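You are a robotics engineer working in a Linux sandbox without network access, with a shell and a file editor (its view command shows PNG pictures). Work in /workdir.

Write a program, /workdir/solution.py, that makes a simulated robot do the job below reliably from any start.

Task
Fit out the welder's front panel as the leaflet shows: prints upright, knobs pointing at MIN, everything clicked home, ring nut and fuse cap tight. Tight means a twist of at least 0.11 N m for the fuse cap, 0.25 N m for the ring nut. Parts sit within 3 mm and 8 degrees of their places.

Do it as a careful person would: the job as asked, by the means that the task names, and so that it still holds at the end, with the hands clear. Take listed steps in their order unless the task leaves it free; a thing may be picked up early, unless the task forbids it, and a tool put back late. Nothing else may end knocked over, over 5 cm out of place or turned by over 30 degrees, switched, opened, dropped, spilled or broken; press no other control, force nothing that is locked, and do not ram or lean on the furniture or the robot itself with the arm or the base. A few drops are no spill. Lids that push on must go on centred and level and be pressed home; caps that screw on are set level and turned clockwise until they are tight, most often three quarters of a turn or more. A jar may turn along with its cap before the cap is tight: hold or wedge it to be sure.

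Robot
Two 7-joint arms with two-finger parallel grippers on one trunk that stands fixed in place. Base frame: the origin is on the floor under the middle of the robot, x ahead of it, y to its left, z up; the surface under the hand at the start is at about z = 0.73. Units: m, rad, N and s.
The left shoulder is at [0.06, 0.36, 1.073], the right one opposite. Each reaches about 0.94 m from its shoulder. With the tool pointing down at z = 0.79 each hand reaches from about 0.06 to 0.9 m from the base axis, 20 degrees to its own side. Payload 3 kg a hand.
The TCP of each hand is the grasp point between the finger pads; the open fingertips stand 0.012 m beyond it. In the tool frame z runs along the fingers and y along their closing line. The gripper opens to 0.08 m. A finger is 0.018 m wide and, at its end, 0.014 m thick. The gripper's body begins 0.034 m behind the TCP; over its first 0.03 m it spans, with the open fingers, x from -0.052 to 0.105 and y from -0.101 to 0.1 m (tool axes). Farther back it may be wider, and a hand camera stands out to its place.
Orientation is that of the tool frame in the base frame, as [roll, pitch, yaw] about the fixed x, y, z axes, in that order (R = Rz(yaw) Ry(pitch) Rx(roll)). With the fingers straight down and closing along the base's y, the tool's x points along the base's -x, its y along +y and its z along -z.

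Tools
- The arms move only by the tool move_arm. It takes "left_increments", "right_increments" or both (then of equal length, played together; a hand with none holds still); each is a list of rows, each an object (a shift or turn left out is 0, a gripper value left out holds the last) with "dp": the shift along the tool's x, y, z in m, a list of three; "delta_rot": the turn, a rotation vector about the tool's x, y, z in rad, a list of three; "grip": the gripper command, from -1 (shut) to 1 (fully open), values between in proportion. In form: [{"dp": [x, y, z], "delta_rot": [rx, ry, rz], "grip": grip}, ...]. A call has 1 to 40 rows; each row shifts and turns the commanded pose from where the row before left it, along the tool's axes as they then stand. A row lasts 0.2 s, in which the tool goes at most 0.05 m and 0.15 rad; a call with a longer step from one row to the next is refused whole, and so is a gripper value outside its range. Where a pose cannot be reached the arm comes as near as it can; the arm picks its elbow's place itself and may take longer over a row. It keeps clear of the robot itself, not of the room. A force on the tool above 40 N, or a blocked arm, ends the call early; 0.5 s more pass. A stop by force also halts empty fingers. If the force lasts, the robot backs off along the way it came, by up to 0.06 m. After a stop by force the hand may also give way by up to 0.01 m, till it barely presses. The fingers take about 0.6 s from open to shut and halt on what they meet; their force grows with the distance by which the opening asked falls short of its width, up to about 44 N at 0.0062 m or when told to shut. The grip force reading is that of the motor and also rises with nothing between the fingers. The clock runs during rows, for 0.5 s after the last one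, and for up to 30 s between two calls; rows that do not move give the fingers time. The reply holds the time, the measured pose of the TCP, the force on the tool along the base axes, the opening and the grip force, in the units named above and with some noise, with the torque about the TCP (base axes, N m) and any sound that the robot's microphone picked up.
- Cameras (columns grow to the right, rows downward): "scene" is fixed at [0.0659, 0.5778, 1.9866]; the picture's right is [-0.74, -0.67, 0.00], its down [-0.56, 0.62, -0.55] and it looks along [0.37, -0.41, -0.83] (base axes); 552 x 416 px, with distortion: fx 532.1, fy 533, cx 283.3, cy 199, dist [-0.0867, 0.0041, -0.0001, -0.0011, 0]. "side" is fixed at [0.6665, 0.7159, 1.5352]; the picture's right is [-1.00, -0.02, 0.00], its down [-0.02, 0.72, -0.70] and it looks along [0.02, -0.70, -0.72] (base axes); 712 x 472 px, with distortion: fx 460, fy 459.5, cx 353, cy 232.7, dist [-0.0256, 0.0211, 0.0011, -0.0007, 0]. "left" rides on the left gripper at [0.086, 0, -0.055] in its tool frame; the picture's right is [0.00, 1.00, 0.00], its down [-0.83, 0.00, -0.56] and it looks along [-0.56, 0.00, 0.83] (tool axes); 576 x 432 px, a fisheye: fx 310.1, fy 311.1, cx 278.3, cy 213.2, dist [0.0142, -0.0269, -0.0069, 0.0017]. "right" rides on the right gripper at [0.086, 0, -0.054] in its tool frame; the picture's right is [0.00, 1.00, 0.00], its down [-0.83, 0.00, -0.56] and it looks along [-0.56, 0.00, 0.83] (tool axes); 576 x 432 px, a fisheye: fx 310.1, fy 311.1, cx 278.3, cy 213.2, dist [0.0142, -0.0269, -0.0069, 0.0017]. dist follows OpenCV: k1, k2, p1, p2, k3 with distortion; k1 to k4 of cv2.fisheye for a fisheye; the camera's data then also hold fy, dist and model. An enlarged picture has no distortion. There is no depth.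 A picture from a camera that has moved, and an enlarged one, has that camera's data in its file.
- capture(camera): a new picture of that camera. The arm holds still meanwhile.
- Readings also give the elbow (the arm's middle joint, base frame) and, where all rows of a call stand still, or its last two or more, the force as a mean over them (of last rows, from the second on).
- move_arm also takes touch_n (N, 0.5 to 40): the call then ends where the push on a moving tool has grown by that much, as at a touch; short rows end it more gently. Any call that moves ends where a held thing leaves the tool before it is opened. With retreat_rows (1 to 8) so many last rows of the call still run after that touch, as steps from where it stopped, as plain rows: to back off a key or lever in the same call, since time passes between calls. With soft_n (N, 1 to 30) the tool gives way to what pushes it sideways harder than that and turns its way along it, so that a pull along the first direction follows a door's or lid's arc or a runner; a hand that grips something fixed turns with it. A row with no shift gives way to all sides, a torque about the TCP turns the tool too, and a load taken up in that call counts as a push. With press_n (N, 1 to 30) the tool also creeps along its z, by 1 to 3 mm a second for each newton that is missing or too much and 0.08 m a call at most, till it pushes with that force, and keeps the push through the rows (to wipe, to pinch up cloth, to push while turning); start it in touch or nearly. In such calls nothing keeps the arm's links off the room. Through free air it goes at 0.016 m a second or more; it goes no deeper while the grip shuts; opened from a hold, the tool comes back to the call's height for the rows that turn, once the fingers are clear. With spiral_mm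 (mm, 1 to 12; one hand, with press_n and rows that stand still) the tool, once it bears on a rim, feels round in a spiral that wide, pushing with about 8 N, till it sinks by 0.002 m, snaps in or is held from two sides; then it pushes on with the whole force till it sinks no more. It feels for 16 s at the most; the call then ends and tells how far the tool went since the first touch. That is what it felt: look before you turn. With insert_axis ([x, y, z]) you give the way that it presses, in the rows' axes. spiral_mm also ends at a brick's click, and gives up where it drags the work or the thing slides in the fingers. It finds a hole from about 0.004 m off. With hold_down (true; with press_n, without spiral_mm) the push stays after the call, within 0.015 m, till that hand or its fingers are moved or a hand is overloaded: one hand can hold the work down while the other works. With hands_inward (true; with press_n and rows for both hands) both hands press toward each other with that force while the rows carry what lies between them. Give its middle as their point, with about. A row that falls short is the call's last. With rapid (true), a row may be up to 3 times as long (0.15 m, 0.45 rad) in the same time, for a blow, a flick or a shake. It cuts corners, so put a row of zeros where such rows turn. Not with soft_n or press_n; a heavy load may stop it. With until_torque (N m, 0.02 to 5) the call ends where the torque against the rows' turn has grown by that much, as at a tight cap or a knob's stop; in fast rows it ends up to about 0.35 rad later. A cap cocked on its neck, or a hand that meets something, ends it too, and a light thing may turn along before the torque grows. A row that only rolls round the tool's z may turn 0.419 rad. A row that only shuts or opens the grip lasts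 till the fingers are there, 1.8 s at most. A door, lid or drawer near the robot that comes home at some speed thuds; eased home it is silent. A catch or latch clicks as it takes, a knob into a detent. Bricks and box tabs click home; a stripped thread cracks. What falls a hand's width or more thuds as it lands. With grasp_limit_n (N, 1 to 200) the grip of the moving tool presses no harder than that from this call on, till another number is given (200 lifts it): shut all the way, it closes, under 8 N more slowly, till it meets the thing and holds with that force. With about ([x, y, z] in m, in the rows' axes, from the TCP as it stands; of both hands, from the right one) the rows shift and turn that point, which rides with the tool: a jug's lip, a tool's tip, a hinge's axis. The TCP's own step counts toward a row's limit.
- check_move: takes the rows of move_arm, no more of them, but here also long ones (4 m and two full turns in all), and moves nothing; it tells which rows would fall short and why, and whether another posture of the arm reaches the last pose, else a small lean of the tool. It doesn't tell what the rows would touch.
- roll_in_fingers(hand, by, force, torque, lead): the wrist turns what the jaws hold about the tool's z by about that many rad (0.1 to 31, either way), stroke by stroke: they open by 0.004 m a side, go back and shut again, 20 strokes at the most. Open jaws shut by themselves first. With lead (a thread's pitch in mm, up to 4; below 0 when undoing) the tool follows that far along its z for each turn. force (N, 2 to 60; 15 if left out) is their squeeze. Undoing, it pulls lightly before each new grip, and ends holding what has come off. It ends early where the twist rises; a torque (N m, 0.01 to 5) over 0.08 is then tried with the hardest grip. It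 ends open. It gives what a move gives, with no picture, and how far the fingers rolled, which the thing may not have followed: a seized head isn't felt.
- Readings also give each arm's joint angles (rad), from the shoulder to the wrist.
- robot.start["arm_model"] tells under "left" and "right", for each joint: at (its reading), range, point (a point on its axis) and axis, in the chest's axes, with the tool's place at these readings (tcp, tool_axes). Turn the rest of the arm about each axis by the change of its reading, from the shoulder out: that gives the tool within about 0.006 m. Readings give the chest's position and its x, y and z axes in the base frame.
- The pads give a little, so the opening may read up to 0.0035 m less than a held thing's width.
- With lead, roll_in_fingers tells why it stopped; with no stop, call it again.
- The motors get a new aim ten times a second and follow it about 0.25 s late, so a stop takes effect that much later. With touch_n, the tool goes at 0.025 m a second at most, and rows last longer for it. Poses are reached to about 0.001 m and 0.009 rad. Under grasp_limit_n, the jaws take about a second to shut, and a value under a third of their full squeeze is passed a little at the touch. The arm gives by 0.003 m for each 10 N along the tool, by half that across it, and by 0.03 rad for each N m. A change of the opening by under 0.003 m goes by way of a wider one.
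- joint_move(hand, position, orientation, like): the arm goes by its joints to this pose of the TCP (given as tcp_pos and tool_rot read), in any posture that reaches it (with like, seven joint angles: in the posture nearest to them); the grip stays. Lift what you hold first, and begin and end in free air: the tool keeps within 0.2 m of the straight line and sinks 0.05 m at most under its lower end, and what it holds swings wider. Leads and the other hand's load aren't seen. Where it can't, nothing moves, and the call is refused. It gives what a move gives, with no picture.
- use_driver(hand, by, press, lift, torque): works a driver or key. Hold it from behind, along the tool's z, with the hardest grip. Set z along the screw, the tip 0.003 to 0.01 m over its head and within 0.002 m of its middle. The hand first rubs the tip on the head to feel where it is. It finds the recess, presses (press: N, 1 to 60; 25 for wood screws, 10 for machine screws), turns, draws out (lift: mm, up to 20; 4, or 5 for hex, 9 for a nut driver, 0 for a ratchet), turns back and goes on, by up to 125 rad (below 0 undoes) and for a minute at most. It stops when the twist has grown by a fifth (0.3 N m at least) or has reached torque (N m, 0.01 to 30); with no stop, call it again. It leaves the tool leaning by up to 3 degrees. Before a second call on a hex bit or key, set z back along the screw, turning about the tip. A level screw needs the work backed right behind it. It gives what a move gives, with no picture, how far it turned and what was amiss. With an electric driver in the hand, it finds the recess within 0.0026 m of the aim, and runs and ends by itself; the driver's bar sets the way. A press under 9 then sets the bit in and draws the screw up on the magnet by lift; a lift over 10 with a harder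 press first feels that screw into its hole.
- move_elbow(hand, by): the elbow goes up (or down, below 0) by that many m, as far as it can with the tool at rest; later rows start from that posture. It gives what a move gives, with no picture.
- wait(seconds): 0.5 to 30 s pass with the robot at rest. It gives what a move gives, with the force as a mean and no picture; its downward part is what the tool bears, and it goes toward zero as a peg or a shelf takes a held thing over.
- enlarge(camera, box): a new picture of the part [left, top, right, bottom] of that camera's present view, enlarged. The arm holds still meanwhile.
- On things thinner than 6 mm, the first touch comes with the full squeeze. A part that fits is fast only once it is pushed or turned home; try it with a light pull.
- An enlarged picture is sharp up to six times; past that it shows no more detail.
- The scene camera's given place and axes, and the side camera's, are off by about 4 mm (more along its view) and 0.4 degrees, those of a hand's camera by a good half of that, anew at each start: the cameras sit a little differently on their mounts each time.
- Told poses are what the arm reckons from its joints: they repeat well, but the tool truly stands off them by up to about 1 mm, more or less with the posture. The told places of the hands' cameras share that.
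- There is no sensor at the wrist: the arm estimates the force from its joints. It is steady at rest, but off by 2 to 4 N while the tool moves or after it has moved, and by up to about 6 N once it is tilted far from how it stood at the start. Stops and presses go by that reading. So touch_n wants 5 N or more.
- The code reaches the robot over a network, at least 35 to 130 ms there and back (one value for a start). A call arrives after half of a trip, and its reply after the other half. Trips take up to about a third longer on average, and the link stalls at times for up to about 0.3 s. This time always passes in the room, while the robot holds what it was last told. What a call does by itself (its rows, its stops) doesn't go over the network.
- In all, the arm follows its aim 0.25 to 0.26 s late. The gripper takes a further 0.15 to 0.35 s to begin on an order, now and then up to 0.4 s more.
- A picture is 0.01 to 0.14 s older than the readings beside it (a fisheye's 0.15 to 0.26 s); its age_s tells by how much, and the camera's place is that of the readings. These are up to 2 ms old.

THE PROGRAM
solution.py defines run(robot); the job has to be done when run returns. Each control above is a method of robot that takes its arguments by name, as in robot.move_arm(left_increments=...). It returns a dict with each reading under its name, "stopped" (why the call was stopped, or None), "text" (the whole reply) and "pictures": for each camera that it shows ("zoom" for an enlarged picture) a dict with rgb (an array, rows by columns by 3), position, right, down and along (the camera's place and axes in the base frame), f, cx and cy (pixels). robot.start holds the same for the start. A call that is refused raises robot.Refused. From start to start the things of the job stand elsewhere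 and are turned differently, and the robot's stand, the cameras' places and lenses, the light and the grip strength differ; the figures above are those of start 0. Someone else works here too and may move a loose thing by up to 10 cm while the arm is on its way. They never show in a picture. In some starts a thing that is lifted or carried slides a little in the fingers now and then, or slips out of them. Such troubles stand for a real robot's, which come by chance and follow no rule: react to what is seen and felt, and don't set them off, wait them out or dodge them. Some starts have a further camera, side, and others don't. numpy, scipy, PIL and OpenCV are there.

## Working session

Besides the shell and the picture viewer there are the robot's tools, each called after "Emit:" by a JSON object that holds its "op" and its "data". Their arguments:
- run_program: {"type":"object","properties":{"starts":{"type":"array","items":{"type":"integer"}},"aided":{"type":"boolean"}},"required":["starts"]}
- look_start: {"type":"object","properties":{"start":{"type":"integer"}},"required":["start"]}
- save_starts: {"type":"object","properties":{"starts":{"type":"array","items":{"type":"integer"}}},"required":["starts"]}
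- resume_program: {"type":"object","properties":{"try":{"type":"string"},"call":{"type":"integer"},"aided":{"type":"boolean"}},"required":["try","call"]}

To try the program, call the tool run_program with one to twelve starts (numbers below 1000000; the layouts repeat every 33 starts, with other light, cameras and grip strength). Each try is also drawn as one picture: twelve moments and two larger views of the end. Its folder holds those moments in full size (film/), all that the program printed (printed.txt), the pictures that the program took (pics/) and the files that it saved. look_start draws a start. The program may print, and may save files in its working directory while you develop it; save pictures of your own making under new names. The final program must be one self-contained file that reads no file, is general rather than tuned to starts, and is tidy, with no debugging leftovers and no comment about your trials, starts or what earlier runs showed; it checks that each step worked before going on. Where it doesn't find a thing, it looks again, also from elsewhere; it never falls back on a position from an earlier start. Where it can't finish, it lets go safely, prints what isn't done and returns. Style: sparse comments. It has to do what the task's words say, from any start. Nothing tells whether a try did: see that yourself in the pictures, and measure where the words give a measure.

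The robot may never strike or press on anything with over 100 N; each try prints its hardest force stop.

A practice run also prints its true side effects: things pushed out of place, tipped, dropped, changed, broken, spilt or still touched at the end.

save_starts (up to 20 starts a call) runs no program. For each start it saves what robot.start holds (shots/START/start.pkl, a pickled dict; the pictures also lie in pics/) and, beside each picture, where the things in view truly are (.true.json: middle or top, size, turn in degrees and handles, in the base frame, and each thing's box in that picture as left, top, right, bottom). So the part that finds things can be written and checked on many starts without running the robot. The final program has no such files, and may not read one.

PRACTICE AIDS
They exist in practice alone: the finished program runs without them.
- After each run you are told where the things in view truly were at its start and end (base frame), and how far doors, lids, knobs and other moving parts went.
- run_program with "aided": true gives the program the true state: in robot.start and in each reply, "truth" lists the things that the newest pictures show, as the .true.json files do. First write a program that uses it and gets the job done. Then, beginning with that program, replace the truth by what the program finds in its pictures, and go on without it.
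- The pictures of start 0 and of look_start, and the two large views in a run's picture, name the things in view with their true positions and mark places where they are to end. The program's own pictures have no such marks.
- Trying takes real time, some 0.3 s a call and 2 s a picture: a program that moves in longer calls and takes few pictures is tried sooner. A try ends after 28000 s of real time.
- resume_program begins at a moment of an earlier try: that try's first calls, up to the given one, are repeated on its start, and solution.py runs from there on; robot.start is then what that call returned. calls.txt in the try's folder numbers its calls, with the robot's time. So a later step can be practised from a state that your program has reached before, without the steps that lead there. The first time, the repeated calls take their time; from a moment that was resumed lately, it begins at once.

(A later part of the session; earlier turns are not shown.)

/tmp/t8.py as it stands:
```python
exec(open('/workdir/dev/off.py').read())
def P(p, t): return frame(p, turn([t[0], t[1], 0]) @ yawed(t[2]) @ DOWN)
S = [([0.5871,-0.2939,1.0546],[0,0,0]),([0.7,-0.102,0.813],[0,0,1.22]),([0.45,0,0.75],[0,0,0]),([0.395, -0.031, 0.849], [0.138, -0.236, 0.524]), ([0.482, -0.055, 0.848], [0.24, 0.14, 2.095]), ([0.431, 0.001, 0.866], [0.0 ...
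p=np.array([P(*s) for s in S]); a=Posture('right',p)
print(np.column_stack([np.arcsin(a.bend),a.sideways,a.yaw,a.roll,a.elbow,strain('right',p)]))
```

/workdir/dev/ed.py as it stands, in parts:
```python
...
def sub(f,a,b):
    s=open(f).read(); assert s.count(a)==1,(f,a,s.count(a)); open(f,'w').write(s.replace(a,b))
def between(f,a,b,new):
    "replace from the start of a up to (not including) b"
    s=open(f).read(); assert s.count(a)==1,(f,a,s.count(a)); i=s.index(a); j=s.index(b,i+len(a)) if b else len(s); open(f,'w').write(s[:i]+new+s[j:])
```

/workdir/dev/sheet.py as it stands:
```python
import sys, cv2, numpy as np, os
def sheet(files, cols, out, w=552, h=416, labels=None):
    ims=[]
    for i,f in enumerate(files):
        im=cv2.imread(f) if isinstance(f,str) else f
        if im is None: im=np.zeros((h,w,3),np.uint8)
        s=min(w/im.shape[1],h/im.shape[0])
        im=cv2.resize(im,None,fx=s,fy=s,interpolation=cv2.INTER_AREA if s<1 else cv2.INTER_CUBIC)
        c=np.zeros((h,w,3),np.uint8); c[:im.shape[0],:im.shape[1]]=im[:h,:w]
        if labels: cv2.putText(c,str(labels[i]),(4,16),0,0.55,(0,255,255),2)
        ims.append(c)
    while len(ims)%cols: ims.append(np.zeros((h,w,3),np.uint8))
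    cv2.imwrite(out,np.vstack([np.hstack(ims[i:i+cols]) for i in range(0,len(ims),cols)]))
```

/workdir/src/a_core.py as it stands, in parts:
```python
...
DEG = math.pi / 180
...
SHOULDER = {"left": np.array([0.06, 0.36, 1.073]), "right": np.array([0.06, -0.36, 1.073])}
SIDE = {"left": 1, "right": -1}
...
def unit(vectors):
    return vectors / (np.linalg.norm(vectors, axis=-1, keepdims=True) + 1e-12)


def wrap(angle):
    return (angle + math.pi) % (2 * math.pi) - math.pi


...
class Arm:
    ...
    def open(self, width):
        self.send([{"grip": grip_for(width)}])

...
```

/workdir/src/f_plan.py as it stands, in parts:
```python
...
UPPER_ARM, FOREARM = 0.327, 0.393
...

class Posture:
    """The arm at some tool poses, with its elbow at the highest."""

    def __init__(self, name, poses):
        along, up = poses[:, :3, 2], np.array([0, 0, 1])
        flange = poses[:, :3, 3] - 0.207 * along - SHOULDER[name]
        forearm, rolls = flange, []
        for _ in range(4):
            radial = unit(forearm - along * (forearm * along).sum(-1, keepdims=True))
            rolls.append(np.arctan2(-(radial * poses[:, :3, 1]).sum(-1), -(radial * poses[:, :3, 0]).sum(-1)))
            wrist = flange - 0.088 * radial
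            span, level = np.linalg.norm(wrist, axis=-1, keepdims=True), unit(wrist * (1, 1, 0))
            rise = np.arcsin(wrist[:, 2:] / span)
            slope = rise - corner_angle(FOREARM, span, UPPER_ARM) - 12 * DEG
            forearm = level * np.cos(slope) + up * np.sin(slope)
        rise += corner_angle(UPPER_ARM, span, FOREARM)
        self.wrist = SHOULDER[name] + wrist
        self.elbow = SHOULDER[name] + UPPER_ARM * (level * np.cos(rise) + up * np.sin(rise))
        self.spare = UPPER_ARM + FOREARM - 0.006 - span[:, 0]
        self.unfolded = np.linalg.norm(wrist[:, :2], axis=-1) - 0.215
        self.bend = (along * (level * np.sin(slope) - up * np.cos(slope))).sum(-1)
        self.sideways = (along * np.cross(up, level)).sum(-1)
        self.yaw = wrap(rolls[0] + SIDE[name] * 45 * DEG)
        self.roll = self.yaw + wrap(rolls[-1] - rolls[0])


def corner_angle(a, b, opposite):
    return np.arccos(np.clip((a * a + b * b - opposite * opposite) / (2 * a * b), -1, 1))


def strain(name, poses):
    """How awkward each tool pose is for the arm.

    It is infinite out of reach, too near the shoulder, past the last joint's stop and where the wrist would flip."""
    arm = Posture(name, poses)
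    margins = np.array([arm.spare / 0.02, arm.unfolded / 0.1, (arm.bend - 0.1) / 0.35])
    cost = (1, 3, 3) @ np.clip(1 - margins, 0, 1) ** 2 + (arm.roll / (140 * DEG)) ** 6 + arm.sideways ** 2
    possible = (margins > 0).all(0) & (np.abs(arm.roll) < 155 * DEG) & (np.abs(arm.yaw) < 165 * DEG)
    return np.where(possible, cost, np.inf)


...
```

```bash
cd /workdir && cat src/g_job.py
```

```text
# ---------------------------------------------------------------- the job

TRAVEL_Z = 0.865
HOVER = 0.045


def at_least(pose, z):
    return raised(pose, max(0, z - pose[2, 3]))


def way_up(pose):
    """The steepest way out for fingers that stand beside a part."""
    return unit(np.array([0, 0, 1]) - pose[2, 1] * pose[:3, 1])


class Job:
    def __init__(self, robot):
        self.robot = robot
        self.arms = {name: Arm(robot, name) for name in HANDS}
        self.parts = leaflet_steps()
        self.guesses, self.failures = [], []
        self.first_views, self.bench, self.panel, self.panels = None, None, None, None

    def room(self, without=None):
        return Room(self.bench, [part for part in self.parts if part is not without and part.pose is not None])

    # ------------------------------------------------------------ moving

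    def park(self, arm):
        """Brings the arm to rest above its side of the bench; returns whether it had to move."""
        rest = frame((0.48, SIDE[arm.name] * 0.36, 1.2), DOWN)
        if arm.near(rest, 0.02, 0.2):
            return False
        if self.bench is None:
            arm.move(at_least(arm.pose, 1.02), rest)
        else:
            self.travel(arm, rest, self.room())
        if arm.pose[2, 3] > 0.92 and (arm.twist > 0.15 or not arm.near(rest, 0.02, 0.2)):
            arm.swing(rest)
        return True

    def use(self, name):
        """That arm in a good posture, with the other one out of its way."""
        self.park(self.arms[HANDS[1 - HANDS.index(name)]])
        if self.arms[name].twist > 0.8:
            self.park(self.arms[name])
        return self.arms[name]

    @staticmethod
    def route(name, start, goal, room):
        """Poses that lead up, across and down to the goal, as clear of everything as can be."""
        def drawn_back(pose):
            return shifted(pose, [min(0, 0.56 - pose[0, 3]), 0, 0])

        best = (np.inf, None)
        for height, detour in itertools.product((TRAVEL_Z, 0.93, 1.03), (False, True)):
            up, over = at_least(start, height), at_least(goal, height)
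            way = [up, drawn_back(up), drawn_back(over), over] if detour else [up, over]
            path = np.array(path_through(name, way, 0.02))
            fault = np.maximum(0.03 - room.clearance(name, path, 0.06, 0.014, 0.014), 0).sum()
            fault += 0.05 * np.isinf(strain(name, path)).sum()
            if fault < best[0] - 0.002:
                best = fault, way
            if not fault:
                break
        return [*best[1], goal]

    def travel(self, arm, goal, room, **options):
        return arm.move(*self.route(arm.name, arm.pose, goal, room), **options)

    def reachable(self, arm, stops, room):
        """Asks the robot whether the arm can follow the routes through the stops."""
        way = [arm.pose]
        for stop in stops:
            way += self.route(arm.name, way[-1], stop, room)
        path = path_through(arm.name, way, 0.5, 0.6)
        try:
            reply = self.robot.check_move(**{arm.name + "_increments": Arm.rows(path)})
        except self.robot.Refused:
            return True
        log('check', arm.name, reply['text'][:230]) if 'fall short' in reply['text'] else None #DEV
        return "fall short" not in reply["text"]

    # ------------------------------------------------------------ looking

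    def wide_view(self, arm):
        return View(self.robot.capture(camera=arm.name)["pictures"][arm.name], arm)

    def zoom(self, arm, point, reach):
        """An enlarged view of what lies within reach of the point."""
        lens = arm.lens
        local = apply(inverse(arm.pose @ arm.mount @ frame(arm.correction[:3], turn(arm.correction[3:]))), point)
        middle = lens_pixels(local, lens["f"], np.array([lens["cx"], lens["cy"]]), lens["dist"])
        size = np.array(lens["rgb"].shape[1::-1])
        half = int(np.clip(lens["f"] * math.atan2(reach, np.linalg.norm(local)), 46, size[1] / 2 - 2))
        column, row = (int(c) for c in np.clip(middle, half, size - half))
        reply = self.robot.enlarge(camera=arm.name, box=[column - half, row - half, column + half, row + half])
        return View(reply["pictures"]["zoom"], arm)

    def vantages(self, arm, point, distances, count, room):
        """Tool poses from which the camera sees the point well, from different sides."""
        poses, rays, costs = [], [], []
        for heading, slant, distance in itertools.product(np.arange(-150, 181, 30) * DEG,
                                                          np.array([10, 24, 38, 50]) * DEG, distances):
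            rays.append(yawed(heading) @ (math.sin(slant), 0, -math.cos(slant)))
            poses.append(arm.looking(point - distance * rays[-1], heading, slant))
            hidden = 1 - self.bench.in_sight(point + disc(0.025, -0.004, 8), point - distance * rays[-1]).mean()
            costs.append(4 * hidden + 8 * (distance - distances[0]) + 0.4 * slant ** 2)
        poses, rays = np.array(poses), np.array(rays)
        costs = costs + 0.5 * strain(arm.name, poses)
        costs[room.clearance(arm.name, poses, 0.08, 0.014, 0.014) < 0.02] = np.inf
        chosen = []
        while len(chosen) < count and np.isfinite(costs.min()):
            chosen.append(costs.argmin())
            costs += 1.5 * np.exp(-np.square(rays - rays[chosen[-1]]).sum(-1) / 0.4)
            costs[chosen[-1]] = np.inf
        return sorted(poses[chosen], key=lambda pose: attitude(arm.name, pose)[2])

    def views_of(self, arm, point, distances, count, reach=None):
        room, views = self.room(), []
        for pose in self.vantages(arm, point, distances, count, room):
            self.travel(arm, pose, room, pause=2)
            views.append(self.zoom(arm, point, reach) if reach else self.wide_view(arm))
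        return views

    def sweep(self):
        """Wide views of the whole bench, lane by lane from the middle outward."""
        views = []
        for name in HANDS:
            arm, stations = self.use(name), [(0.43, 14), (0.56, 24), (0.68, 34)]
            self.park(arm)
            for lane in (0.11, 0.32, 0.53):
                if lane > 0.4:
                    _, _, right, left = mat_extent(mat_seen(views))
                    lane = min(lane, (left if name == "left" else -right) - 0.14)
                    if lane < 0.37:
                        break
                for x, slant in stations:
                    arm.move(arm.looking((x, SIDE[name] * lane, 1.06), 0, slant * DEG), pause=2)
                    views.append(self.wide_view(arm))
                stations.reverse()
        return views

    def locate_panel(self):
        for _ in range(3):
            self.first_views = self.sweep()
            panel = find_panel(self.first_views)
            if panel is not None:
                self.bench = Bench(self.first_views, panel)
                near = [view for name in HANDS[::-1]
                        for view in self.views_of(self.use(name), panel[:3, 3], (0.25, 0.32), 5, 0.14)]
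                self.panel, self.panels = calibrate(near, panel)
            if self.panel is not None:
                log('panel', self.panel[:3, 3], lean_and_yaw(self.panel[:3, :3])[1] / DEG, 'arms', (self.panels['left'] - self.panel)[:3, 3] * 1000, [a.correction * 1000 for a in self.arms.values()]) #DEV
                for view in self.first_views:
                    view.place(view.arm.correction)
                return
        raise Trouble("the panel is not to be seen")

    def survey(self, views):
        """Finds the bench's fixed things and the loose parts."""
        self.bench = Bench(views, self.panel)
        for part in self.parts:
            if part.mounted:
                self.bench.add(part)
        for view in views:
            earlier = min(self.first_views, key=lambda first: np.linalg.norm(first.position - view.position))
            if earlier is not view and np.linalg.norm(earlier.position - view.position) < 0.01:
                view.compare(earlier)
        self.guesses = []
        self.search(views, ~self.bench.panel if views is self.first_views else self.bench.inside)

    def search(self, views, region):
        """Replaces what is known of the region by what the views show."""
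        parts = [part for part in self.parts if not part.mounted]
        self.guesses = [guess for guess in self.guesses if not self.bench.height(guess.middle, region)]
        self.guesses += guess_places([part for part in parts if part.shape is not FUSE], views, self.bench, region)
        self.assign()
        log('search', ' '.join(f'{p.name[:2]}{p.name.split()[-1][0]}:' + (describe(p.guess) if p.guess else 'NONE') for p in parts)) #DEV

    def assign(self):
        chosen = share_out([guess for guess in self.guesses if not guess.part.mounted])
        for part in self.parts:
            if not part.mounted:
                part.guess = chosen.get(part)
                part.pose = part.guess and part.guess.pose

    def forget(self, point, radius):
        self.guesses = [guess for guess in self.guesses if np.linalg.norm((guess.middle - point)[:2]) > radius]

    def nearer_hand(self, point):
        return "left" if point[1] > 0 else "right"

    def inspect(self, part, hand=None):
        """Looks closely at where the part is thought to be, and settles what is there."""
        point, doubtful = part.middle, tilt_of(part.pose) > 0.01 or not part.guess.coloured
        hints = {part: []}
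        for guess in sorted(self.guesses, key=lambda guess: -guess.worth):
            if guess.overlaps(part.guess) and guess.worth > 0.15 * part.guess.worth and not guess.part.mounted:
                hints.setdefault(guess.part, []).extend([guess.pose] * (tilt_of(guess.pose) > 0.01))
        for other in self.parts:
            unsure = not (other.mounted or other.guess and other.guess.coloured and other.guess.agreement > 0.45)
            if doubtful and unsure and FUSE not in (part.shape, other.shape):
                hints.setdefault(other, [])
        reach = max(other.shape.radius for other in hints) + LOOK_MARGIN + 0.008
        arm = self.use(hand or self.nearer_hand(point))
        views = self.views_of(arm, point, (0.21, 0.27, 0.35), 3 if doubtful else 2, reach)
        if not views:
            raise Trouble(f"there is no view of the {part.name}")
        self.forget(point, 0.6 * part.shape.radius)
        found = close_guesses(list(hints), views, point[:2], self.bench, hints)
        self.guesses += found
        self.assign()
        log('inspect', part.name, arm.name, len(views), [g.part.name + ':' + describe(g) for g in sorted(found, key=lambda g: -g.worth)[:3]]) #DEV

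    def look_for_fuse(self, part, xy, loose):
        """The fuse is too small for the wide views, so it is searched for in enlarged ones."""
        views = self.views_of(self.use(self.nearer_hand(xy)), np.r_[xy, BOARD_Z], (0.33, 0.38), 3, 0.14)
        found = fuse_guesses(part, views, xy, self.bench, loose) if views else []
        self.guesses += found
        self.assign()
        log('fuse', xy, [describe(g) for g in found]) #DEV

    def look_around(self, point):
        views = self.views_of(self.use(self.nearer_hand(point)), np.r_[point[:2], TABLE_Z], (0.32, 0.38), 4)
        self.search(views, np.linalg.norm(BENCH.points(0)[..., :2] - point[:2], axis=-1) < 0.16)

    def searches(self, part):
        """Searches ever wider; yields after each step what a guess must be worth to be looked into."""
        yield 12
        if part.shape is FUSE:
            labels, count = ndimage.label(self.bench.boards)
            boards = [BENCH.at(ndimage.center_of_mass(labels == i + 1), 0)[:2] for i in range(count)]
            first = self.panel[:2, 3] if part.last_seen is None else part.last_seen[:2]
            around = sorted(first + corners((-0.17, 0, 0.17), np.arange(-2, 3) * 0.17, (0,))[:, :2],
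                            key=lambda xy: np.linalg.norm(xy - first))
            places = [(xy, False) for xy in sorted(boards, key=lambda xy: xy[1])]
            places.insert(len(places) if part.last_seen is None else 0, (first, True))
            for xy, loose in places + [(xy, True) for xy in around[1:] if self.bench.height(xy, self.bench.inside)]:
                self.look_for_fuse(part, xy, loose)
                yield 12
        else:
            if part.last_seen is not None:
                self.look_around(part.last_seen)
                yield 12
            self.survey(self.sweep())
            yield 12
        yield 0

    def find(self, part):
        """Makes sure of where the part is."""
        for least in self.searches(part):
            for _ in range(4):
                if part.guess is None or part.guess.worth < least or part.guess.views:
                    break
                if part.last_seen is None and part.shape is not FUSE:
                    part.last_seen = part.middle
                plan = next(plans_for(part, self.room(part), self.panels), None) if part.guess.upright else None
                self.inspect(part, plan and plan.hand)
            if part.guess is not None and part.guess.views:
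                part.last_seen = part.middle
                return
        raise Trouble(f"the {part.name} is not to be found")

    # ------------------------------------------------------------ taking and setting down

    def choose(self, part):
        room, refused = self.room(part), []
        for plan in plans_for(part, room, self.panels, self.failures):
            stops = np.array([part.pose @ plan.grip, plan.goal @ plan.hold])
            if any(hand == plan.hand and np.abs(stops - other).max() < 0.3 for hand, other in refused):
                continue
            arm = self.use(plan.hand)
            if self.reachable(arm, stops, room) or self.park(arm) and self.reachable(arm, stops, room):
                log('plan', part.name, plan.hand, 'final' if plan.final else 'stage', f'{plan.cost:.1f} pitch {np.arccos(-plan.hold[2, 2]) / DEG:.0f} at', plan.hold[:3, 3] * 1000, f'w {plan.width * 1000:.0f} open {plan.opening * 1000:.0f} rel {plan.release * 1000:.0f} goal', plan.goal[:3, 3], f'tilt {tilt_of(plan.goal) / DEG:.0f}') #DEV
                return plan
            refused.append((plan.hand, stops))
            if len(refused) > 7:
                break
        return None

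    def last_look(self, arm, part):
        """From just above the part: it must still be there, and its pose is made more exact."""
        guess = part.guess
        view = self.zoom(arm, part.middle, part.shape.radius + LOOK_MARGIN + 0.004)
        *earlier, last = fine_patches([part], [*guess.views, view], part.middle, self.bench)
        alone = refine([last], guess.shape, guess.pose, np.eye(6)[:2], [3 * MM])
        here, there = (agreement([last], guess.shape, pose) for pose in (guess.pose, alone))
        log('last look', describe(Guess(part, guess.shape, guess.pose, [last])), f'bare {last.bare(guess.shape, guess.pose):.2f} there {there:.2f} alone', (alone - guess.pose)[:3, 3] * 1000) #DEV
        if (last.bare(guess.shape, guess.pose) > 0.3 and here < 0.3
                or np.linalg.norm((alone - guess.pose)[:3, 3]) > 3.5 * MM and there > max(here + 0.15, 0.4)):
            raise Trouble(f"the {part.name} has moved")
        if here > 0.5 * guess.agreement:
            freedoms = freedoms_of(guess.shape, guess.pose, guess.upright)
            part.pose = refine([last] * len(earlier) + earlier, guess.shape, guess.pose, freedoms, [0.7 * MM])
        if guess.upright and part.shape.dial:
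            part.pose = part.pose @ frame(rotation=yawed(print_turn(part.shape, part.pose, [*guess.views, view])))
            log('turned', describe(Guess(part, guess.shape, part.pose))) #DEV

    def take(self, arm, part, plan):
        grip = part.pose @ plan.grip
        back = way_up(grip)
        if not self.travel(arm, shifted(grip, HOVER * back), self.room(part), opening=plan.opening, pause=2):
            self.failures.append((arm.name, grip))
            self.park(arm)
            raise Trouble(f"the arm does not get to the {part.name}")
        self.last_look(arm, part)
        grip = part.pose @ plan.grip
        self.failures.append((arm.name, grip))
        arm.settle(shifted(grip, 0.7 * HOVER * back))
        if not arm.ease(grip) or not arm.settle(grip):
            log('blocked', (arm.pose - grip)[:3, 3] * 1000, arm.reply['stopped']) #DEV
            arm.move(shifted(arm.pose, HOVER * back), step=0.01)
            raise Trouble(f"the fingers do not get to the {part.name}")
        arm.shut(15 if part.shape is FUSE else 200)
        log('grip', f'{arm.opening * 1000:.1f} of {plan.width * 1000:.1f}', arm.reply[arm.name + '_force']) #DEV
        least, most = (-4.5 * MM, 2 * MM) if plan.final else (-max(0.35 * plan.width, 4.5 * MM), 9 * MM)
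        if not max(plan.width + least, 2.5 * MM) < arm.opening < plan.width + most:
            self.let_go(arm, plan.opening)
            raise Trouble(f"the fingers missed the {part.name}")
        self.failures.pop()
        self.forget(part.middle, 0.6 * part.shape.radius)
        self.guesses = [guess for guess in self.guesses if guess.part is not part or not guess.views]
        arm.loaded, part.pose, part.guess = True, None, None
        if not self.on_thread(arm, part, plan):
            arm.move(shifted(grip, HOVER * back), step=0.012)
            self.check_held(arm, part)

    def on_thread(self, arm, part, plan):
        """Whether a part that screws on is so far down that it must not be pulled."""
        off = (arm.pose @ inverse(plan.hold) - part.target(self.panels[arm.name]))[:3, 3]
        return bool(part.thread) and np.linalg.norm(off[:2]) < 5 * MM and off[2] < part.entry - part.seat - 4.5 * MM

    def expect(self, part, pose):
        """Notes where a part has just been left."""
        self.guesses += [Guess(other, other.shape, pose) for other in self.parts
                         if other is part or other.twin_of(part) and not other.mounted]
        self.assign()

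    def check_held(self, arm, part):
        if arm.reply["stopped"]:
            arm.rest()
        part.last_seen = arm.pose[:3, 3]
        if arm.opening < 2.5 * MM:
            arm.loaded, target = False, part.target(self.panel)
            if np.linalg.norm((target[:3, 3] - part.last_seen)[:2]) < 0.025:
                self.expect(part, raised(target, part.entry - part.seat))
            raise Trouble(f"the {part.name} slipped out of the fingers")

    def carry(self, arm, part, goal):
        for _ in range(2):
            arrived = self.travel(arm, goal, self.room())
            self.check_held(arm, part)
            if arrived:
                return
        raise Trouble(f"the {part.name} cannot be carried there")

    def let_go(self, arm, opening):
        arm.open(max(opening, arm.opening + 4 * MM))
        arm.loaded = False
        arm.move(shifted(arm.pose, HOVER * way_up(arm.pose)), step=0.012, pause=2)

    def put_down(self, arm, part, plan):
        down = plan.goal @ plan.hold
        self.carry(arm, part, raised(down, 0.025))
        arm.ease(raised(down, 0.3 * MM), 6)
        self.check_held(arm, part)
        pose = arm.pose @ inverse(plan.hold)
        log('put down', (arm.pose - down)[:3, 3] * 1000, arm.reply['stopped']) #DEV
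        self.let_go(arm, plan.release)
        if tilt_of(pose) < 40 * DEG:
            pose = resting(part.shape, yawed(lean_and_yaw(pose[:3, :3])[1]), pose[:2, 3], TABLE_Z)
        self.expect(part, pose)

    def put_aside(self, arm, part, plan):
        """Frees the hand of a part that could not be brought to its goal."""
        room = self.room()
        try:
            if arm.ease(raised(arm.pose, 0.02), 15) and set_down(plan, part.shape, plan.goal[:3, :3], room,
                                                                 room.free_spots(3)):
                self.put_down(arm, part, plan)
        except Trouble as trouble:
            print(trouble)
        if arm.loaded:
            arm.ease(raised(arm.pose, TABLE_Z - arm.pose[2, 3]), 6)
            part.last_seen = arm.pose[:3, 3]
            self.let_go(arm, plan.opening)

    # ------------------------------------------------------------ mounting

    def insert(self, arm, part, plan):
        """Feels the part into its hole."""
        seat, depth = plan.goal @ plan.hold, part.entry - part.seat
        above = raised(seat, self.panels[arm.name][2, 3] + part.entry + 4 * MM - plan.goal[2, 3])
        pressing = {"insert_axis": (-seat[2, :3]).tolist(), "press_n": 25 if part.clicks else 12}
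        if self.on_thread(arm, part, plan):
            arm.send([{}] * 10, **pressing)
            return
        self.carry(arm, part, raised(above, 0.022))
        arm.settle(raised(above, 0.022))
        self.zoom(arm, apply(arm.pose @ inverse(plan.hold), part.shape.middle), part.shape.radius + 0.012) #DEV
        log('in hand', part.name, truth_in_hand(part, arm.pose @ inverse(plan.hold))) #DEV
        for spiral in (3, 6):
            arm.heard = ""
            if arm.ease(above):
                arm.settle(above)
            self.check_held(arm, part)
            arm.send([{}] * 10, spiral_mm=spiral, **pressing)
            self.check_held(arm, part)
            log('insert', (arm.pose - seat)[:3, 3] * 1000, arm.heard, str(arm.reply['stopped'])[-70:], f'{arm.opening * 1000:.1f}', arm.reply[arm.name + '_force']) #DEV
            entered = arm.pose[2, 3] - seat[2, 3] < depth - 4.5 * MM
            if part.clicks and entered and "snap" not in arm.heard:
                arm.send([{}] * 8, **pressing | {"press_n": 30})
                log('press', (arm.pose - seat)[:3, 3] * 1000, arm.heard) #DEV
            if "snap" in arm.heard or entered and not part.clicks:
                return
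            if not arm.ease(raised(arm.pose, above[2, 3] + 3 * MM - arm.pose[2, 3]), 15 if part.thread else 35):
                if part.thread:
                    return
        raise Trouble(f"the {part.name} does not go in")

    def screw(self, arm, part, plan):
        """Turns the part till it is tight. If its thread has not caught properly, it is taken off again."""
        lead, travel, torque = part.thread
        seat, rolled = plan.goal @ plan.hold, 0
        if not arm.near(seat, 2.5 * MM, 0.03):
            arm.open(arm.opening + 6 * MM)
            arm.ease(seat)
        for _ in range(4):
            reply = arm.roll(12, lead, torque=torque)
            log('roll', reply['fingers rolled'], reply['stopped'], reply.get('heard'), arm.pose[:3, 3]) #DEV
            rolled += abs(reply["fingers rolled"])
            if "torque" in (reply["stopped"] or ""):
                if rolled > 0.6 * 2 * math.pi * travel / lead:
                    return
                break
        arm.roll(-min(rolled + 3, 30), -lead)
        arm.shut(200)
        self.check_held(arm, part)
        raise Trouble(f"the {part.name} does not get tight")

    def press_home(self, arm, part, plan):
        """Presses on the part's top with the fingertips; returns how far it stands above its seat."""
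        rotation = (plan.goal @ plan.hold)[:3, :3]
        edge = (np.clip(-0.09 * rotation[2, 0], -9 * MM, 9 * MM), 0, 12 * MM)
        top = apply(part.target(self.panels[arm.name]), 2 * part.shape.middle)
        touching = frame(top - rotation @ edge, rotation)
        arm.move(raised(touching, 0.02), opening=max(plan.width - 0.024, 0), pause=5)
        arm.ease(raised(touching, -5 * MM), 8)
        high = arm.pose[2, 3] - touching[2, 3]
        log('top', f'{high * 1000:.1f}', arm.reply[arm.name + '_force']) #DEV
        arm.move(raised(touching, HOVER), step=0.012, opening=plan.release, pause=4)
        return high

    def mount(self, arm, part, plan):
        self.insert(arm, part, plan)
        if part.thread:
            self.screw(arm, part, plan)
        self.let_go(arm, 0 if part.thread else plan.release)
        pose, fault = part.target(self.panel), None
        if not (part.clicks or part.thread) and abs(self.press_home(arm, part, plan)) > 2.5 * MM:
            fault = "is not seated"
        elif part.shape.dial and not part.thread:
            view = self.zoom(arm, apply(pose, 2 * part.shape.middle), 0.025)
            log('turn', f'{print_turn(part.shape, pose, [view]) / DEG:.0f}', (_truth(part) or {}).get('yaw')) #DEV
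            if abs(print_turn(part.shape, pose, [view])) > 6.5 * DEG:
                fault = "is not straight"
        if fault:
            self.expect(part, pose)
            raise Trouble(f"the {part.name} {fault}")
        log('mounted', part.name) #DEV
        part.pose, part.mounted = raised(pose, -part.thread[1] * MM if part.thread else 0), True
        self.bench.add(part)
        self.assign()

    def handle(self, part):
        """Takes the part and mounts it, or brings it to where that will be possible."""
        self.find(part)
        plan = self.choose(part)
        if plan is None:
            raise Trouble(f"there is no way to take the {part.name}")
        arm = self.use(plan.hand)
        try:
            self.take(arm, part, plan)
            (self.mount if plan.final else self.put_down)(arm, part, plan)
        except Trouble:
            if arm.loaded:
                self.put_aside(arm, part, plan)
            elif part.guess is not None:
                part.guess.views = None
            raise

    def fit(self, part):
        troubles = []
        for _ in range(10):
            try:
                self.handle(part)
            except Trouble as trouble:
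                print(trouble)
                troubles.append(str(trouble))
                if troubles.count(troubles[-1]) > (0 if "no way" in troubles[-1] or "not to be found" in troubles[-1] else 2): #DEV
                    break #DEV
            if part.mounted:
                return True
        return False

    def run(self):
        try:
            self.locate_panel()
            self.survey(self.first_views)
            for part in self.parts:
                if not self.fit(part):
                    print(f"not done: the {part.name}") #DEV
                    continue #DEV
                    break
        except (Trouble, self.robot.Refused) as trouble:
            print(trouble)
        for arm in self.arms.values():
            self.park(arm)
        missing = [part.name for part in self.parts if not part.mounted]
        print("not done: " + ", ".join(missing) if missing else "the panel is fitted out")


def run(robot):
    robot = Spy(robot) #DEV
    job = Job(robot)
    robot.job = job #DEV
    try: #DEV
        job.run()
    except Exception as e: #DEV
        import traceback; log('CRASH', traceback.format_exc()); _print('CRASH', repr(e)[:200]) #DEV
    finally: #DEV
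        robot.finish() #DEV
```

```bash
cd /workdir && cat dev/spy.py; cat dev/off.py; cat dev/x0.py; cat dev/x1.py; nproc; ls runs | tail -30
```

```text
# ---- development only
import time as _time, pickle as _pickle
DEBUG = {}
TRUTH = {}
_LOG = []
_T0 = _time.time()
_SPY = []
_print = print
np.set_printoptions(precision=4, suppress=True, linewidth=200)
def _fmt(a):
    if isinstance(a, np.ndarray): return '[' + ' '.join(f'{x:.1f}' if np.abs(a).max() > 1.3 or a.size > 3 or np.abs(a).max() < .3 and 0 else f'{x:.4g}' for x in np.round(a.ravel(), 4)) + ']'
    if isinstance(a, (list, tuple)): return '[' + ', '.join(map(_fmt, a)) + ']'
    if isinstance(a, float): return f'{a:.4g}'
    return str(a)
def log(*a):
    _LOG.append(f'#{_SPY[0].n if _SPY else 0} ' + ' '.join(map(_fmt, a)))
    try: open('log.txt', 'a').write(_LOG[-1] + '\n') if _SPY else None
    except Exception: pass
def print(*a, **k):
    log('!!', *a); _print(*a, **k)
def _truth(part):
    return TRUTH.get('panel fuse' if part.name == 'fuse' else part.name)
def describe(g):
    t = _truth(g.part); s = f'{g.agreement * 100:.0f}/{g.colour * 100:.0f}/w{g.worth:.0f}'
    tl = tilt_of(g.pose) / DEG
    m = apply(g.pose, g.part.shape.middle)
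    if t is None: return s + f'@{m[0]:.3f},{m[1]:.3f}' + (f',T{tl:.0f}' if tl > .5 else '')
    e = (m - t['centre']) * 1000
    s += f' e{e[0]:.1f},{e[1]:.1f}' + (f',z{e[2]:.1f}' if abs(e[2]) > 1 else '') if np.linalg.norm(e) < 20 else f' FAR@{m[0]:.3f},{m[1]:.3f}'
    if tl > .5 or t['tilt']: s += f" T{tl:.0f}/{t['tilt']}"
    elif g.shape.turned: s += f" y{wrap(lean_and_yaw(g.pose[:3, :3])[1] - t['yaw'] * DEG) / DEG:.1f}"
    return s
def truth_in_hand(part, pose):
    t = _truth(part)
    if t is None: return ''
    return (np.array(t['centre']) - apply(pose, part.shape.middle)) * 1000, 'tilt', t['tilt'], 'yaw', t['yaw']
class Spy:
    def __init__(s, robot):
        s.r, s.n, s.start, s.Refused, s.pics = robot, 0, robot.start, robot.Refused, []
        s.elbow = s.j4 = 0; s.joints = []; _SPY.append(s); s.take(robot.start); s.last = robot.start
    def take(s, r):
        for t in r.get('truth') or []: TRUTH[t['name']] = t
    def __getattr__(s, name):
        f = getattr(s.r, name)
        def call(**k):
            r = f(**k); s.n += 1
            if name in ('capture', 'enlarge'):
                s.take(r); h = k['camera']
                if h in HANDS:
                    a = s.job.arms[h]
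                    s.pics.append(dict(n=s.n, hand=h, kind=name, pose=a.pose, opening=a.opening, correction=a.correction.copy(), tones=list(a.mat_tones)[-40:], truth={t['name']: t for t in r.get('truth') or []}))
            elif name != 'check_move':
                s.last = r
                if 'right_elbow' in r:
                    s.joints.append((s.n, r['left_joint angles'], r['right_joint angles'], r['right_elbow'], [r[h + k] for h in HANDS for k in ('_tcp_pos', '_tool_rot')])); s.elbow = min(s.elbow, r['right_elbow'][1]); s.j4 = max(s.j4, r['right_joint angles'][3], r['left_joint angles'][3])
                if name in ('joint_move', 'move_elbow'): log('  .', name, k['hand'], np.round(r[k['hand'] + '_joint angles'], 2).tolist())
                if r.get('heard') and 'spiral_mm' not in k or r['stopped'] and 'spiral_mm' not in k and name == 'move_arm': log('  .', name, r.get('heard'), r['stopped'], [np.round(r[h + '_tcp_pos'], 3).tolist() for h in HANDS if h + '_increments' in k])
            return r
        return call
    def finish(s):
        job = s.job
        try:
            _pickle.dump(dict(pics=s.pics, joints=s.joints, panel=job.panel, panels=job.panels, bench={k: (v.astype(np.float16) if k == 'floor' and 0 else v) for k, v in vars(job.bench).items()}), open('data.pkl', 'wb'))
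        except Exception as e: _print('dump', e)
        _print(f"elbow {s.elbow:.3f} wall {job.bench.right if job.bench else 0:.3f} j4 {s.j4:.2f} calls {s.n} clock {s.last['clock']:.0f} real {_time.time() - _T0:.0f}")
import sys,glob,json,pickle,os
import numpy as np,cv2
cv2.setNumThreads(1)
sys.path.insert(0,'/workdir/dev')
from sheet import sheet
for f in sorted(glob.glob('/workdir/src/*.py')): exec(compile(open(f).read(),f,'exec'))
exec(open('/workdir/dev/spy.py').read()); print=_print
np.set_printoptions(precision=3,suppress=True,linewidth=170)
def loadpic(f):
    c=json.load(open(f[:-4]+'.json')); c['rgb']=cv2.imread(f)[:,:,::-1].copy(); return c
def files(run): return sorted(glob.glob(f'/workdir/runs/{run}/pics/*.png'),key=lambda f:int(f.split('/')[-1].split('_')[0]))
MOUNT=frame([0.086,0,-0.0545],np.array([[0,1,0],[-0.8277,0,-0.5612],[-0.5612,0,0.8277]]).T)
class Fake:
    def __init__(s,name): s.name=name; s.correction=np.zeros(6); s.opening=.08; s.mat_tones=[]
def survey(start):
    run=f'011_start{start}'; log=pickle.load(open(f'/workdir/runs/{run}/log.pkl','rb'))
    fs=[f for f in files(run) if not f.split('/')[-1].startswith('000')]
    V=[];truth={}; arms={h:Fake(h) for h in HANDS}
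    for f,r in zip(fs,log):
        h=f.split('_')[-1][:-4]; a=arms[h]
        p=loadpic(f); a.pose=camera_frame(p)@inverse(MOUNT)
        V.append(View(p,a)); truth.update({t['name']:t for t in r['truth']})
    return V,truth
STARTS=[33,35,37,38,39,50,51,52,53,57,59,60]
def save(im,f='a.png'): cv2.imwrite('/workdir/view/'+f,np.ascontiguousarray(im[...,::-1]) if im.ndim==3 else im)
def up(im): return np.ascontiguousarray(im[::-1,::-1])
def tile(ims,cols):
    h=max(i.shape[0] for i in ims); w=max(i.shape[1] for i in ims); out=[]
    for i in ims:
        if i.ndim==2: i=np.dstack([i]*3)
        c=np.zeros((h,w,3),np.uint8); c[:i.shape[0],:i.shape[1]]=i; out.append(c)
    while len(out)%cols: out.append(np.zeros((h,w,3),np.uint8))
    return np.vstack([np.hstack(out[i:i+cols]) for i in range(0,len(out),cols)])
HE0={'right':np.array([1.65,-3.15,-0.39,-1.61,1.36,-2.65])/1000,'left':np.array([1.12,-0.52,-5.34,-2.14,-1.06,0.71])/1000}
def mkview(f,h,opening=.08,he=None,hues=None):
    a=Fake(h); p=loadpic(f); a.pose=camera_frame(p)@inverse(MOUNT); a.opening=opening
    if he is not None: a.correction=he
    if hues is not None: a.mat_hues=list(hues)
    return View(p,a)
def overlay(v,shape,pose,size=300,rad=None,g=.7):
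    c=apply(pose,shape.middle); d=v.position-c; d/=np.linalg.norm(d); x=np.cross(v.pose[:3,1],d); x/=np.linalg.norm(x)
    plane=frame(c,np.column_stack([x,np.cross(d,x),d])); rad=rad or shape.radius*1.35
    p=Patch(v,plane,rad,rad*2/size); off=(np.indices(p.seen.shape)[::-1]-p.half)*p.cell
    im,ok=v.resample(v.rgb,apply(plane,np.dstack([*off,0*off[0]]))); im=(255*(im/255.)**g).astype(np.uint8); im[~ok,0]=np.minimum(im[~ok,0].astype(int)+40,255)
    L=p.render(shape,pose); e=(L!=np.roll(L,1,0))|(L!=np.roll(L,1,1)); im[e]=(255,0,255); return im[:size,:size][:,::-1].copy()
def label(im,t,y=14): im=np.ascontiguousarray(im); cv2.putText(im,t,(3,y),0,.45,(255,255,0),1,cv2.LINE_AA); return im
PARTS={p.name:p for p in leaflet_steps()}; PARTS['panel fuse']=PARTS['fuse']
def truepose(t): return frame([*t['centre'][:2],t['foot_top_z'][0]],yawed(t['yaw']*DEG))
class Run:
    def __init__(s,run):
        s.dir=glob.glob(f'/workdir/runs/{run}*')[0]; d=pickle.load(open(s.dir+'/data.pkl','rb')); s.__dict__.update(d)
        fs=[f for f in files(s.dir.split('/')[-1]) if not f.split('/')[-1].startswith('000')]
        assert len(fs)==len(s.pics),(len(fs),len(s.pics))
        s.by={p['n']:dict(p,file=f) for p,f in zip(s.pics,fs)}
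        s.B=Bench.__new__(Bench); s.B.pose=s.panel; s.B.taken=np.zeros(BENCH.shape,bool); s.B.__dict__.update(d['bench'])
    def view(s,n):
        p=s.by[n]; a=Fake(p['hand']); a.pose=p['pose']; a.opening=p['opening']; a.correction=p['correction']; a.mat_tones=list(p['tones']) if 'tones' in p else [np.r_[4.45,p['hues']]]*9
        return View(loadpic(p['file']),a)
    def before(s,n,k): return [m for m in s.by if m<=n][-k:]
    def im(s,n,size=380,g=.7): return label(cv2.resize((255*(cv2.imread(s.by[n]['file'])[...,::-1]/255.)**g).astype(np.uint8),(size,size),interpolation=cv2.INTER_AREA),str(n))

class Arm(Arm):
    def __init__(self, robot, name):
        self.robot, self.name, self.heard = robot, name, ''
        self.reply = robot.move_arm(**{name + '_increments': [{}]})
    def st(a, t): _print(t, np.round(a.pose[:3, 3], 3), 'yaw %.0f' % (attitude(a.name, a.pose)[2] / DEG), np.round(a.reply[a.name + '_joint angles'], 2), 'elbow', np.round(a.reply[a.name + '_elbow'], 3), round(a.reply['clock'], 1), (a.reply['stopped'] or '')[20:60])

class Arm(Arm):
    def __init__(self, robot, name):
        self.robot, self.name, self.heard = robot, name, ''
        self.reply = robot.move_arm(**{name + '_increments': [{}]})
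    def st(a, t): _print(t, np.round(a.pose[:3, 3], 3), 'yaw %.0f' % (attitude(a.name, a.pose)[2] / DEG), np.round(a.reply[a.name + '_joint angles'], 2), 'elbow', np.round(a.reply[a.name + '_elbow'], 3), round(a.reply['clock'], 1), (a.reply['stopped'] or '')[20:60])
Arm.st = lambda a, t: _print(t, np.round(a.pose[:3, 3], 2), np.round(attitude(a.name, a.pose) / DEG).astype(int), np.round(a.reply[a.name + '_joint angles'], 1), 'el', np.round(a.reply[a.name + '_elbow'], 2), 'pred', np.round(elbows(a.name, wrists(a.name, a.pose[None])[0])[0], 2), (a.reply['stopped'] or '')[20:60])
def P(p, t): return frame(p, turn([t[0], t[1], 0]) @ yawed(t[2]) @ DOWN)
def run(robot):
    l = Arm(robot, 'left'); l.move(frame((0.48, 0.36, 1.2), DOWN))
    a = Arm(robot, 'right'); rest = frame((0.48, -0.36, 1.2), DOWN); a.move(rest); a.st('park')
    S = [([0.395, -0.031, 0.849], [0.138, -0.236, 0.524]), ([0.482, -0.055, 0.848], [0.24, 0.14, 2.095]), ([0.431, 0.001, 0.866], [0.002, -0.428, 3.142]), ([0.444, -0.003, 0.865], [0.103, -0.354, 0.403]), ([0.444, -0.003, 0.79], [0.103, -0.354, 0.403]), ([0.444, -0.003, 0.865], [0.103, -0.354, 0.403]), ([0.449, -0.0, 0.865], [0.48, -0.831, 3.665]), ([0.449, -0.0, 0.80], [0.48, -0.831, 3.665]), ([0.449, -0.0, 0.865], [0.48, -0.831, 3.665])]
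    for s in S: a.move(P(*s)); a.st('s')
    a.reply = robot.move_elbow(hand='right', by=0.2); a.st('elbow')
    path = path_through('right', [a.pose, rest], 0.04)
    for p in path[3::3]: a.move(p); a.st('p')
2
013_start34
014_start34
014_start37
014_start39
014_start53
015_start35
015_start37
015_start38
015_start39
015_start44
015_start50
015_start52
015_start59
016_start66
016_start70
016_start75
016_start76
016_start79
016_start80
016_start81
016_start82
016_start83
016_start84
016_start87
016_start88
017_start70
018_start70
019_start88
021_start79
022_start79
```

```bash
cd /workdir && export OMP_NUM_THREADS=1 && cat > /tmp/e1.py <<'EOF'
exec(open('/workdir/dev/ed.py').read())
between(F, 'class Posture:', 'def corner_angle', '''class Posture:
    """The arm at some tool poses, with its elbow at the highest."""

    def __init__(self, name, poses):
        along, up = poses[:, :3, 2], np.array([0, 0, 1])
        flange = poses[:, :3, 3] - 0.207 * along - SHOULDER[name]
        forearm, rolls = flange * (1, 1, 0), []
        for _ in range(3):
            radial = unit(forearm - along * (forearm * along).sum(-1, keepdims=True))
            rolls.append(np.arctan2(-(radial * poses[:, :3, 1]).sum(-1), -(radial * poses[:, :3, 0]).sum(-1)))
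            wrist = flange - 0.088 * radial
            span, level = np.linalg.norm(wrist, axis=-1, keepdims=True), unit(wrist * (1, 1, 0))
            rise = np.arcsin(wrist[:, 2:] / span)
            slope = rise - corner_angle(FOREARM, span, UPPER_ARM)
            forearm = level * np.cos(slope) + up * np.sin(slope)
        rise += corner_angle(UPPER_ARM, span, FOREARM)
        self.wrist = SHOULDER[name] + wrist
        self.elbow = SHOULDER[name] + UPPER_ARM * (level * np.cos(rise) + up * np.sin(rise))
        self.spare = UPPER_ARM + FOREARM - 0.006 - span[:, 0]
        self.unfolded = np.linalg.norm(wrist[:, :2], axis=-1) - 0.215
        self.bend = (along * (level * np.sin(slope) - up * np.cos(slope))).sum(-1)
        self.swivel = np.arctan2((along * np.cross(up, level)).sum(-1), self.bend)
        self.yaw = wrap(rolls[0] + SIDE[name] * 45 * DEG)
        self.roll = self.yaw + wrap(rolls[-1] - rolls[0])


''')
sub(F, "+ arm.sideways ** 2", "+ arm.swivel ** 2")
EOF
cat dev/ed.py; python3 /tmp/e1.py; sed -n 24,66p src/f_plan.py; sed -i 's/a.sideways/a.swivel/' /tmp/t8.py; python3 /tmp/t8.py; cat runs/022_start79/printed.txt | head -30
```

```text
A,B,C,D,E_,F,G=['/workdir/src/'+x for x in 'a_core.py b_view.py c_bench.py d_parts.py e_find.py f_plan.py g_job.py'.split()]
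def sub(f,a,b):
    s=open(f).read(); assert s.count(a)==1,(f,a,s.count(a)); open(f,'w').write(s.replace(a,b))
def between(f,a,b,new):
    "replace from the start of a up to (not including) b"
    s=open(f).read(); assert s.count(a)==1,(f,a,s.count(a)); i=s.index(a); j=s.index(b,i+len(a)) if b else len(s); open(f,'w').write(s[:i]+new+s[j:])
FITS = [(2 * MM, 0, 0, 10), (2 * MM, 0, 5 * MM, 4), (3.5 * MM, 2 * MM, 8 * MM, 1), (6 * MM, 6 * MM, 14 * MM, 0)]
UPPER_ARM, FOREARM = 0.327, 0.393
THREAD_SLACK = 6 * DEG


class Posture:
    """The arm at some tool poses, with its elbow at the highest."""

    def __init__(self, name, poses):
        along, up = poses[:, :3, 2], np.array([0, 0, 1])
        flange = poses[:, :3, 3] - 0.207 * along - SHOULDER[name]
        forearm, rolls = flange * (1, 1, 0), []
        for _ in range(3):
            radial = unit(forearm - along * (forearm * along).sum(-1, keepdims=True))
            rolls.append(np.arctan2(-(radial * poses[:, :3, 1]).sum(-1), -(radial * poses[:, :3, 0]).sum(-1)))
            wrist = flange - 0.088 * radial
            span, level = np.linalg.norm(wrist, axis=-1, keepdims=True), unit(wrist * (1, 1, 0))
            rise = np.arcsin(wrist[:, 2:] / span)
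            slope = rise - corner_angle(FOREARM, span, UPPER_ARM)
            forearm = level * np.cos(slope) + up * np.sin(slope)
        rise += corner_angle(UPPER_ARM, span, FOREARM)
        self.wrist = SHOULDER[name] + wrist
        self.elbow = SHOULDER[name] + UPPER_ARM * (level * np.cos(rise) + up * np.sin(rise))
        self.spare = UPPER_ARM + FOREARM - 0.006 - span[:, 0]
        self.unfolded = np.linalg.norm(wrist[:, :2], axis=-1) - 0.215
        self.bend = (along * (level * np.sin(slope) - up * np.cos(slope))).sum(-1)
        self.swivel = np.arctan2((along * np.cross(up, level)).sum(-1), self.bend)
        self.yaw = wrap(rolls[0] + SIDE[name] * 45 * DEG)
        self.roll = self.yaw + wrap(rolls[-1] - rolls[0])


def corner_angle(a, b, opposite):
    return np.arccos(np.clip((a * a + b * b - opposite * opposite) / (2 * a * b), -1, 1))


def strain(name, poses):
    """How awkward each tool pose is for the arm.

    It is infinite out of reach, too near the shoulder, past the last joint's stop and where the wrist would flip."""
    arm = Posture(name, poses)
    margins = np.array([arm.spare / 0.02, arm.unfolded / 0.1, (arm.bend - 0.1) / 0.35])
    cost = (1, 3, 3) @ np.clip(1 - margins, 0, 1) ** 2 + (arm.roll / (140 * DEG)) ** 6 + arm.swivel ** 2
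    possible = (margins > 0).all(0) & (np.abs(arm.roll) < 155 * DEG) & (np.abs(arm.yaw) < 165 * DEG)
[[ 1.233  0.    -0.91  -0.91   0.132 -0.351  1.392  0.003]
 [ 0.965  0.     0.051  0.051  0.319 -0.256  1.244  0.   ]
 [ 0.54   0.    -1.531 -1.531  0.237 -0.197  1.294  0.06 ]
 [ 0.246 -0.26  -1.081 -1.203  0.159 -0.263  1.369  1.125]
 [ 0.675  0.413  0.793  1.04   0.208 -0.266  1.349  0.177]
 [ 0.309 -0.77   1.409  0.996  0.166 -0.252  1.363  1.116]
 [ 0.099 -1.017 -1.236 -1.536  0.219 -0.215  1.319    inf]
 [-0.414 -2.726  1.824 -0.444  0.212 -0.22   1.326    inf]
 [ 0.176  0.    -0.085 -0.085  0.243 -0.36   1.344  3.039]]
park [ 0.48 -0.36  1.2 ] [0 0 0] [ 0.1 -0.4 -0.1  2.2 -0.   1.4  0. ] el [ 0.   -0.38  1.39] pred [-0.   -0.36  1.39] 
s [ 0.4  -0.03  0.85] [  8 -13  30] [ 0.5  0.2  0.1  2.6 -0.7  0.1  0.9] el [ 0.18 -0.28  1.37] pred [ 0.16 -0.26  1.37] 
s [ 0.48 -0.06  0.85] [ 13   8 120] [-0.5  0.6  1.   2.3 -0.5  0.6 -1.3] el [ 0.28 -0.4   1.31] pred [ 0.21 -0.27  1.35] 
s [0.43 0.   0.87] [  0 -25 180] [-0.   0.3  0.8  2.4 -1.3  0.5 -1.3] el [ 0.22 -0.31  1.35] pred [ 0.16 -0.24  1.36] 
s [ 0.44 -0.    0.86] [  6 -20  23] [ 0.2  0.3  0.5  2.4 -1.1  0.3  1.3] el [ 0.21 -0.29  1.35] pred [ 0.17 -0.25  1.36] 
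s [ 0.44 -0.    0.79] [  6 -20  23] [ 0.3  0.5  0.4  2.3 -1.5  0.3  1.6] el [ 0.27 -0.27  1.31] pred [ 0.21 -0.2   1.32] 
s [ 0.44 -0.    0.87] [  6 -20  23] [ 0.2  0.3  0.5  2.4 -1.1  0.3  1.3] el [ 0.21 -0.29  1.35] pred [ 0.17 -0.25  1.36] 
s [0.45 0.   0.86] [ 28 -47 210] [ 0.4  0.3  0.3  2.4 -2.7  0.5 -0.3] el [ 0.19 -0.27  1.36] pred [ 0.23 -0.22  1.31] 
s [0.45 0.   0.8 ] [ 28 -48 210] [ 0.5  0.4  0.3  2.4 -2.8  0.7 -0.3] el [ 0.24 -0.25  1.32] pred [ 0.27 -0.2   1.27] 
s [0.45 0.   0.86] [ 27 -47 210] [ 0.4  0.3  0.3  2.4 -2.7  0.5 -0.3] el [ 0.19 -0.27  1.36] pred [ 0.23 -0.22  1.31] 
elbow [ 0.45 -0.    0.86] [ 27 -47 210] [ 0.4  0.3  0.3  2.4 -2.7  0.5 -0.3] el [ 0.19 -0.27  1.36] pred [ 0.23 -0.22  1.31] 
p [ 0.45 -0.03  0.9 ] [ 24 -43 191] [ 0.3  0.2  0.3  2.4 -2.7  0.3 -0.1] el [ 0.17 -0.29  1.37] pred [ 0.2  -0.24  1.34] 
p [ 0.45 -0.07  0.93] [ 22 -39 172] [ 0.3  0.1  0.3  2.4 -2.7  0.1  0.2] el [ 0.15 -0.31  1.38] pred [ 0.16 -0.28  1.37] 
p [ 0.46 -0.1   0.96] [ 20 -35 153] [ 0.2 -0.   0.3  2.4 -2.6 -0.1  0.5] el [ 0.13 -0.32  1.39] pred [ 0.12 -0.32  1.39] 
p [ 0.46 -0.13  0.99] [ 18 -30 134] [-0.8 -0.2  1.1  2.5 -2.  -0.3  0.1] el [ 0.1  -0.29  1.39] pred [ 0.07 -0.36  1.4 ] 
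p [ 0.46 -0.16  1.02] [ 15 -26 114] [-1.  -0.3  1.2  2.3 -2.3 -0.6  0.7] el [ 0.09 -0.26  1.38] pred [ 0.03 -0.38  1.4 ] 
p [ 0.47 -0.19  1.04] [ 13 -23 100] [-0.3 -0.1  0.6  2.2 -2.9 -0.6  1.5] el [ 0.11 -0.33  1.39] pred [ 0.   -0.38  1.39] 
p [ 0.47 -0.19  1.04] [ 13 -23  99] [-0.3 -0.1  0.6  2.2 -2.8 -0.6  1.5] el [ 0.11 -0.33  1.4 ] pred [-0.   -0.38  1.39] 
p [ 0.46 -0.19  1.04] [ 13 -23  98] [-0.3 -0.1  0.6  2.2 -2.8 -0.6  1.5] el [ 0.11 -0.33  1.4 ] pred [-0.   -0.38  1.39] 
p [ 0.46 -0.19  1.04] [ 13 -23  97] [-0.3 -0.1  0.6  2.2 -2.8 -0.6  1.5] el [ 0.11 -0.33  1.4 ] pred [-0.   -0.38  1.39] 
p [ 0.46 -0.2   1.04] [ 13 -24  96] [-0.3 -0.1  0.6  2.2 -2.8 -0.6  1.5] el [ 0.1  -0.33  1.4 ] pred [-0.01 -0.38  1.39] 
p [ 0.46 -0.2   1.04] [ 13 -23  95] [-0.3 -0.1  0.6  2.2 -2.8 -0.6  1.5] el [ 0.1  -0.33  1.39] pred [-0.01 -0.38  1.39] 
```

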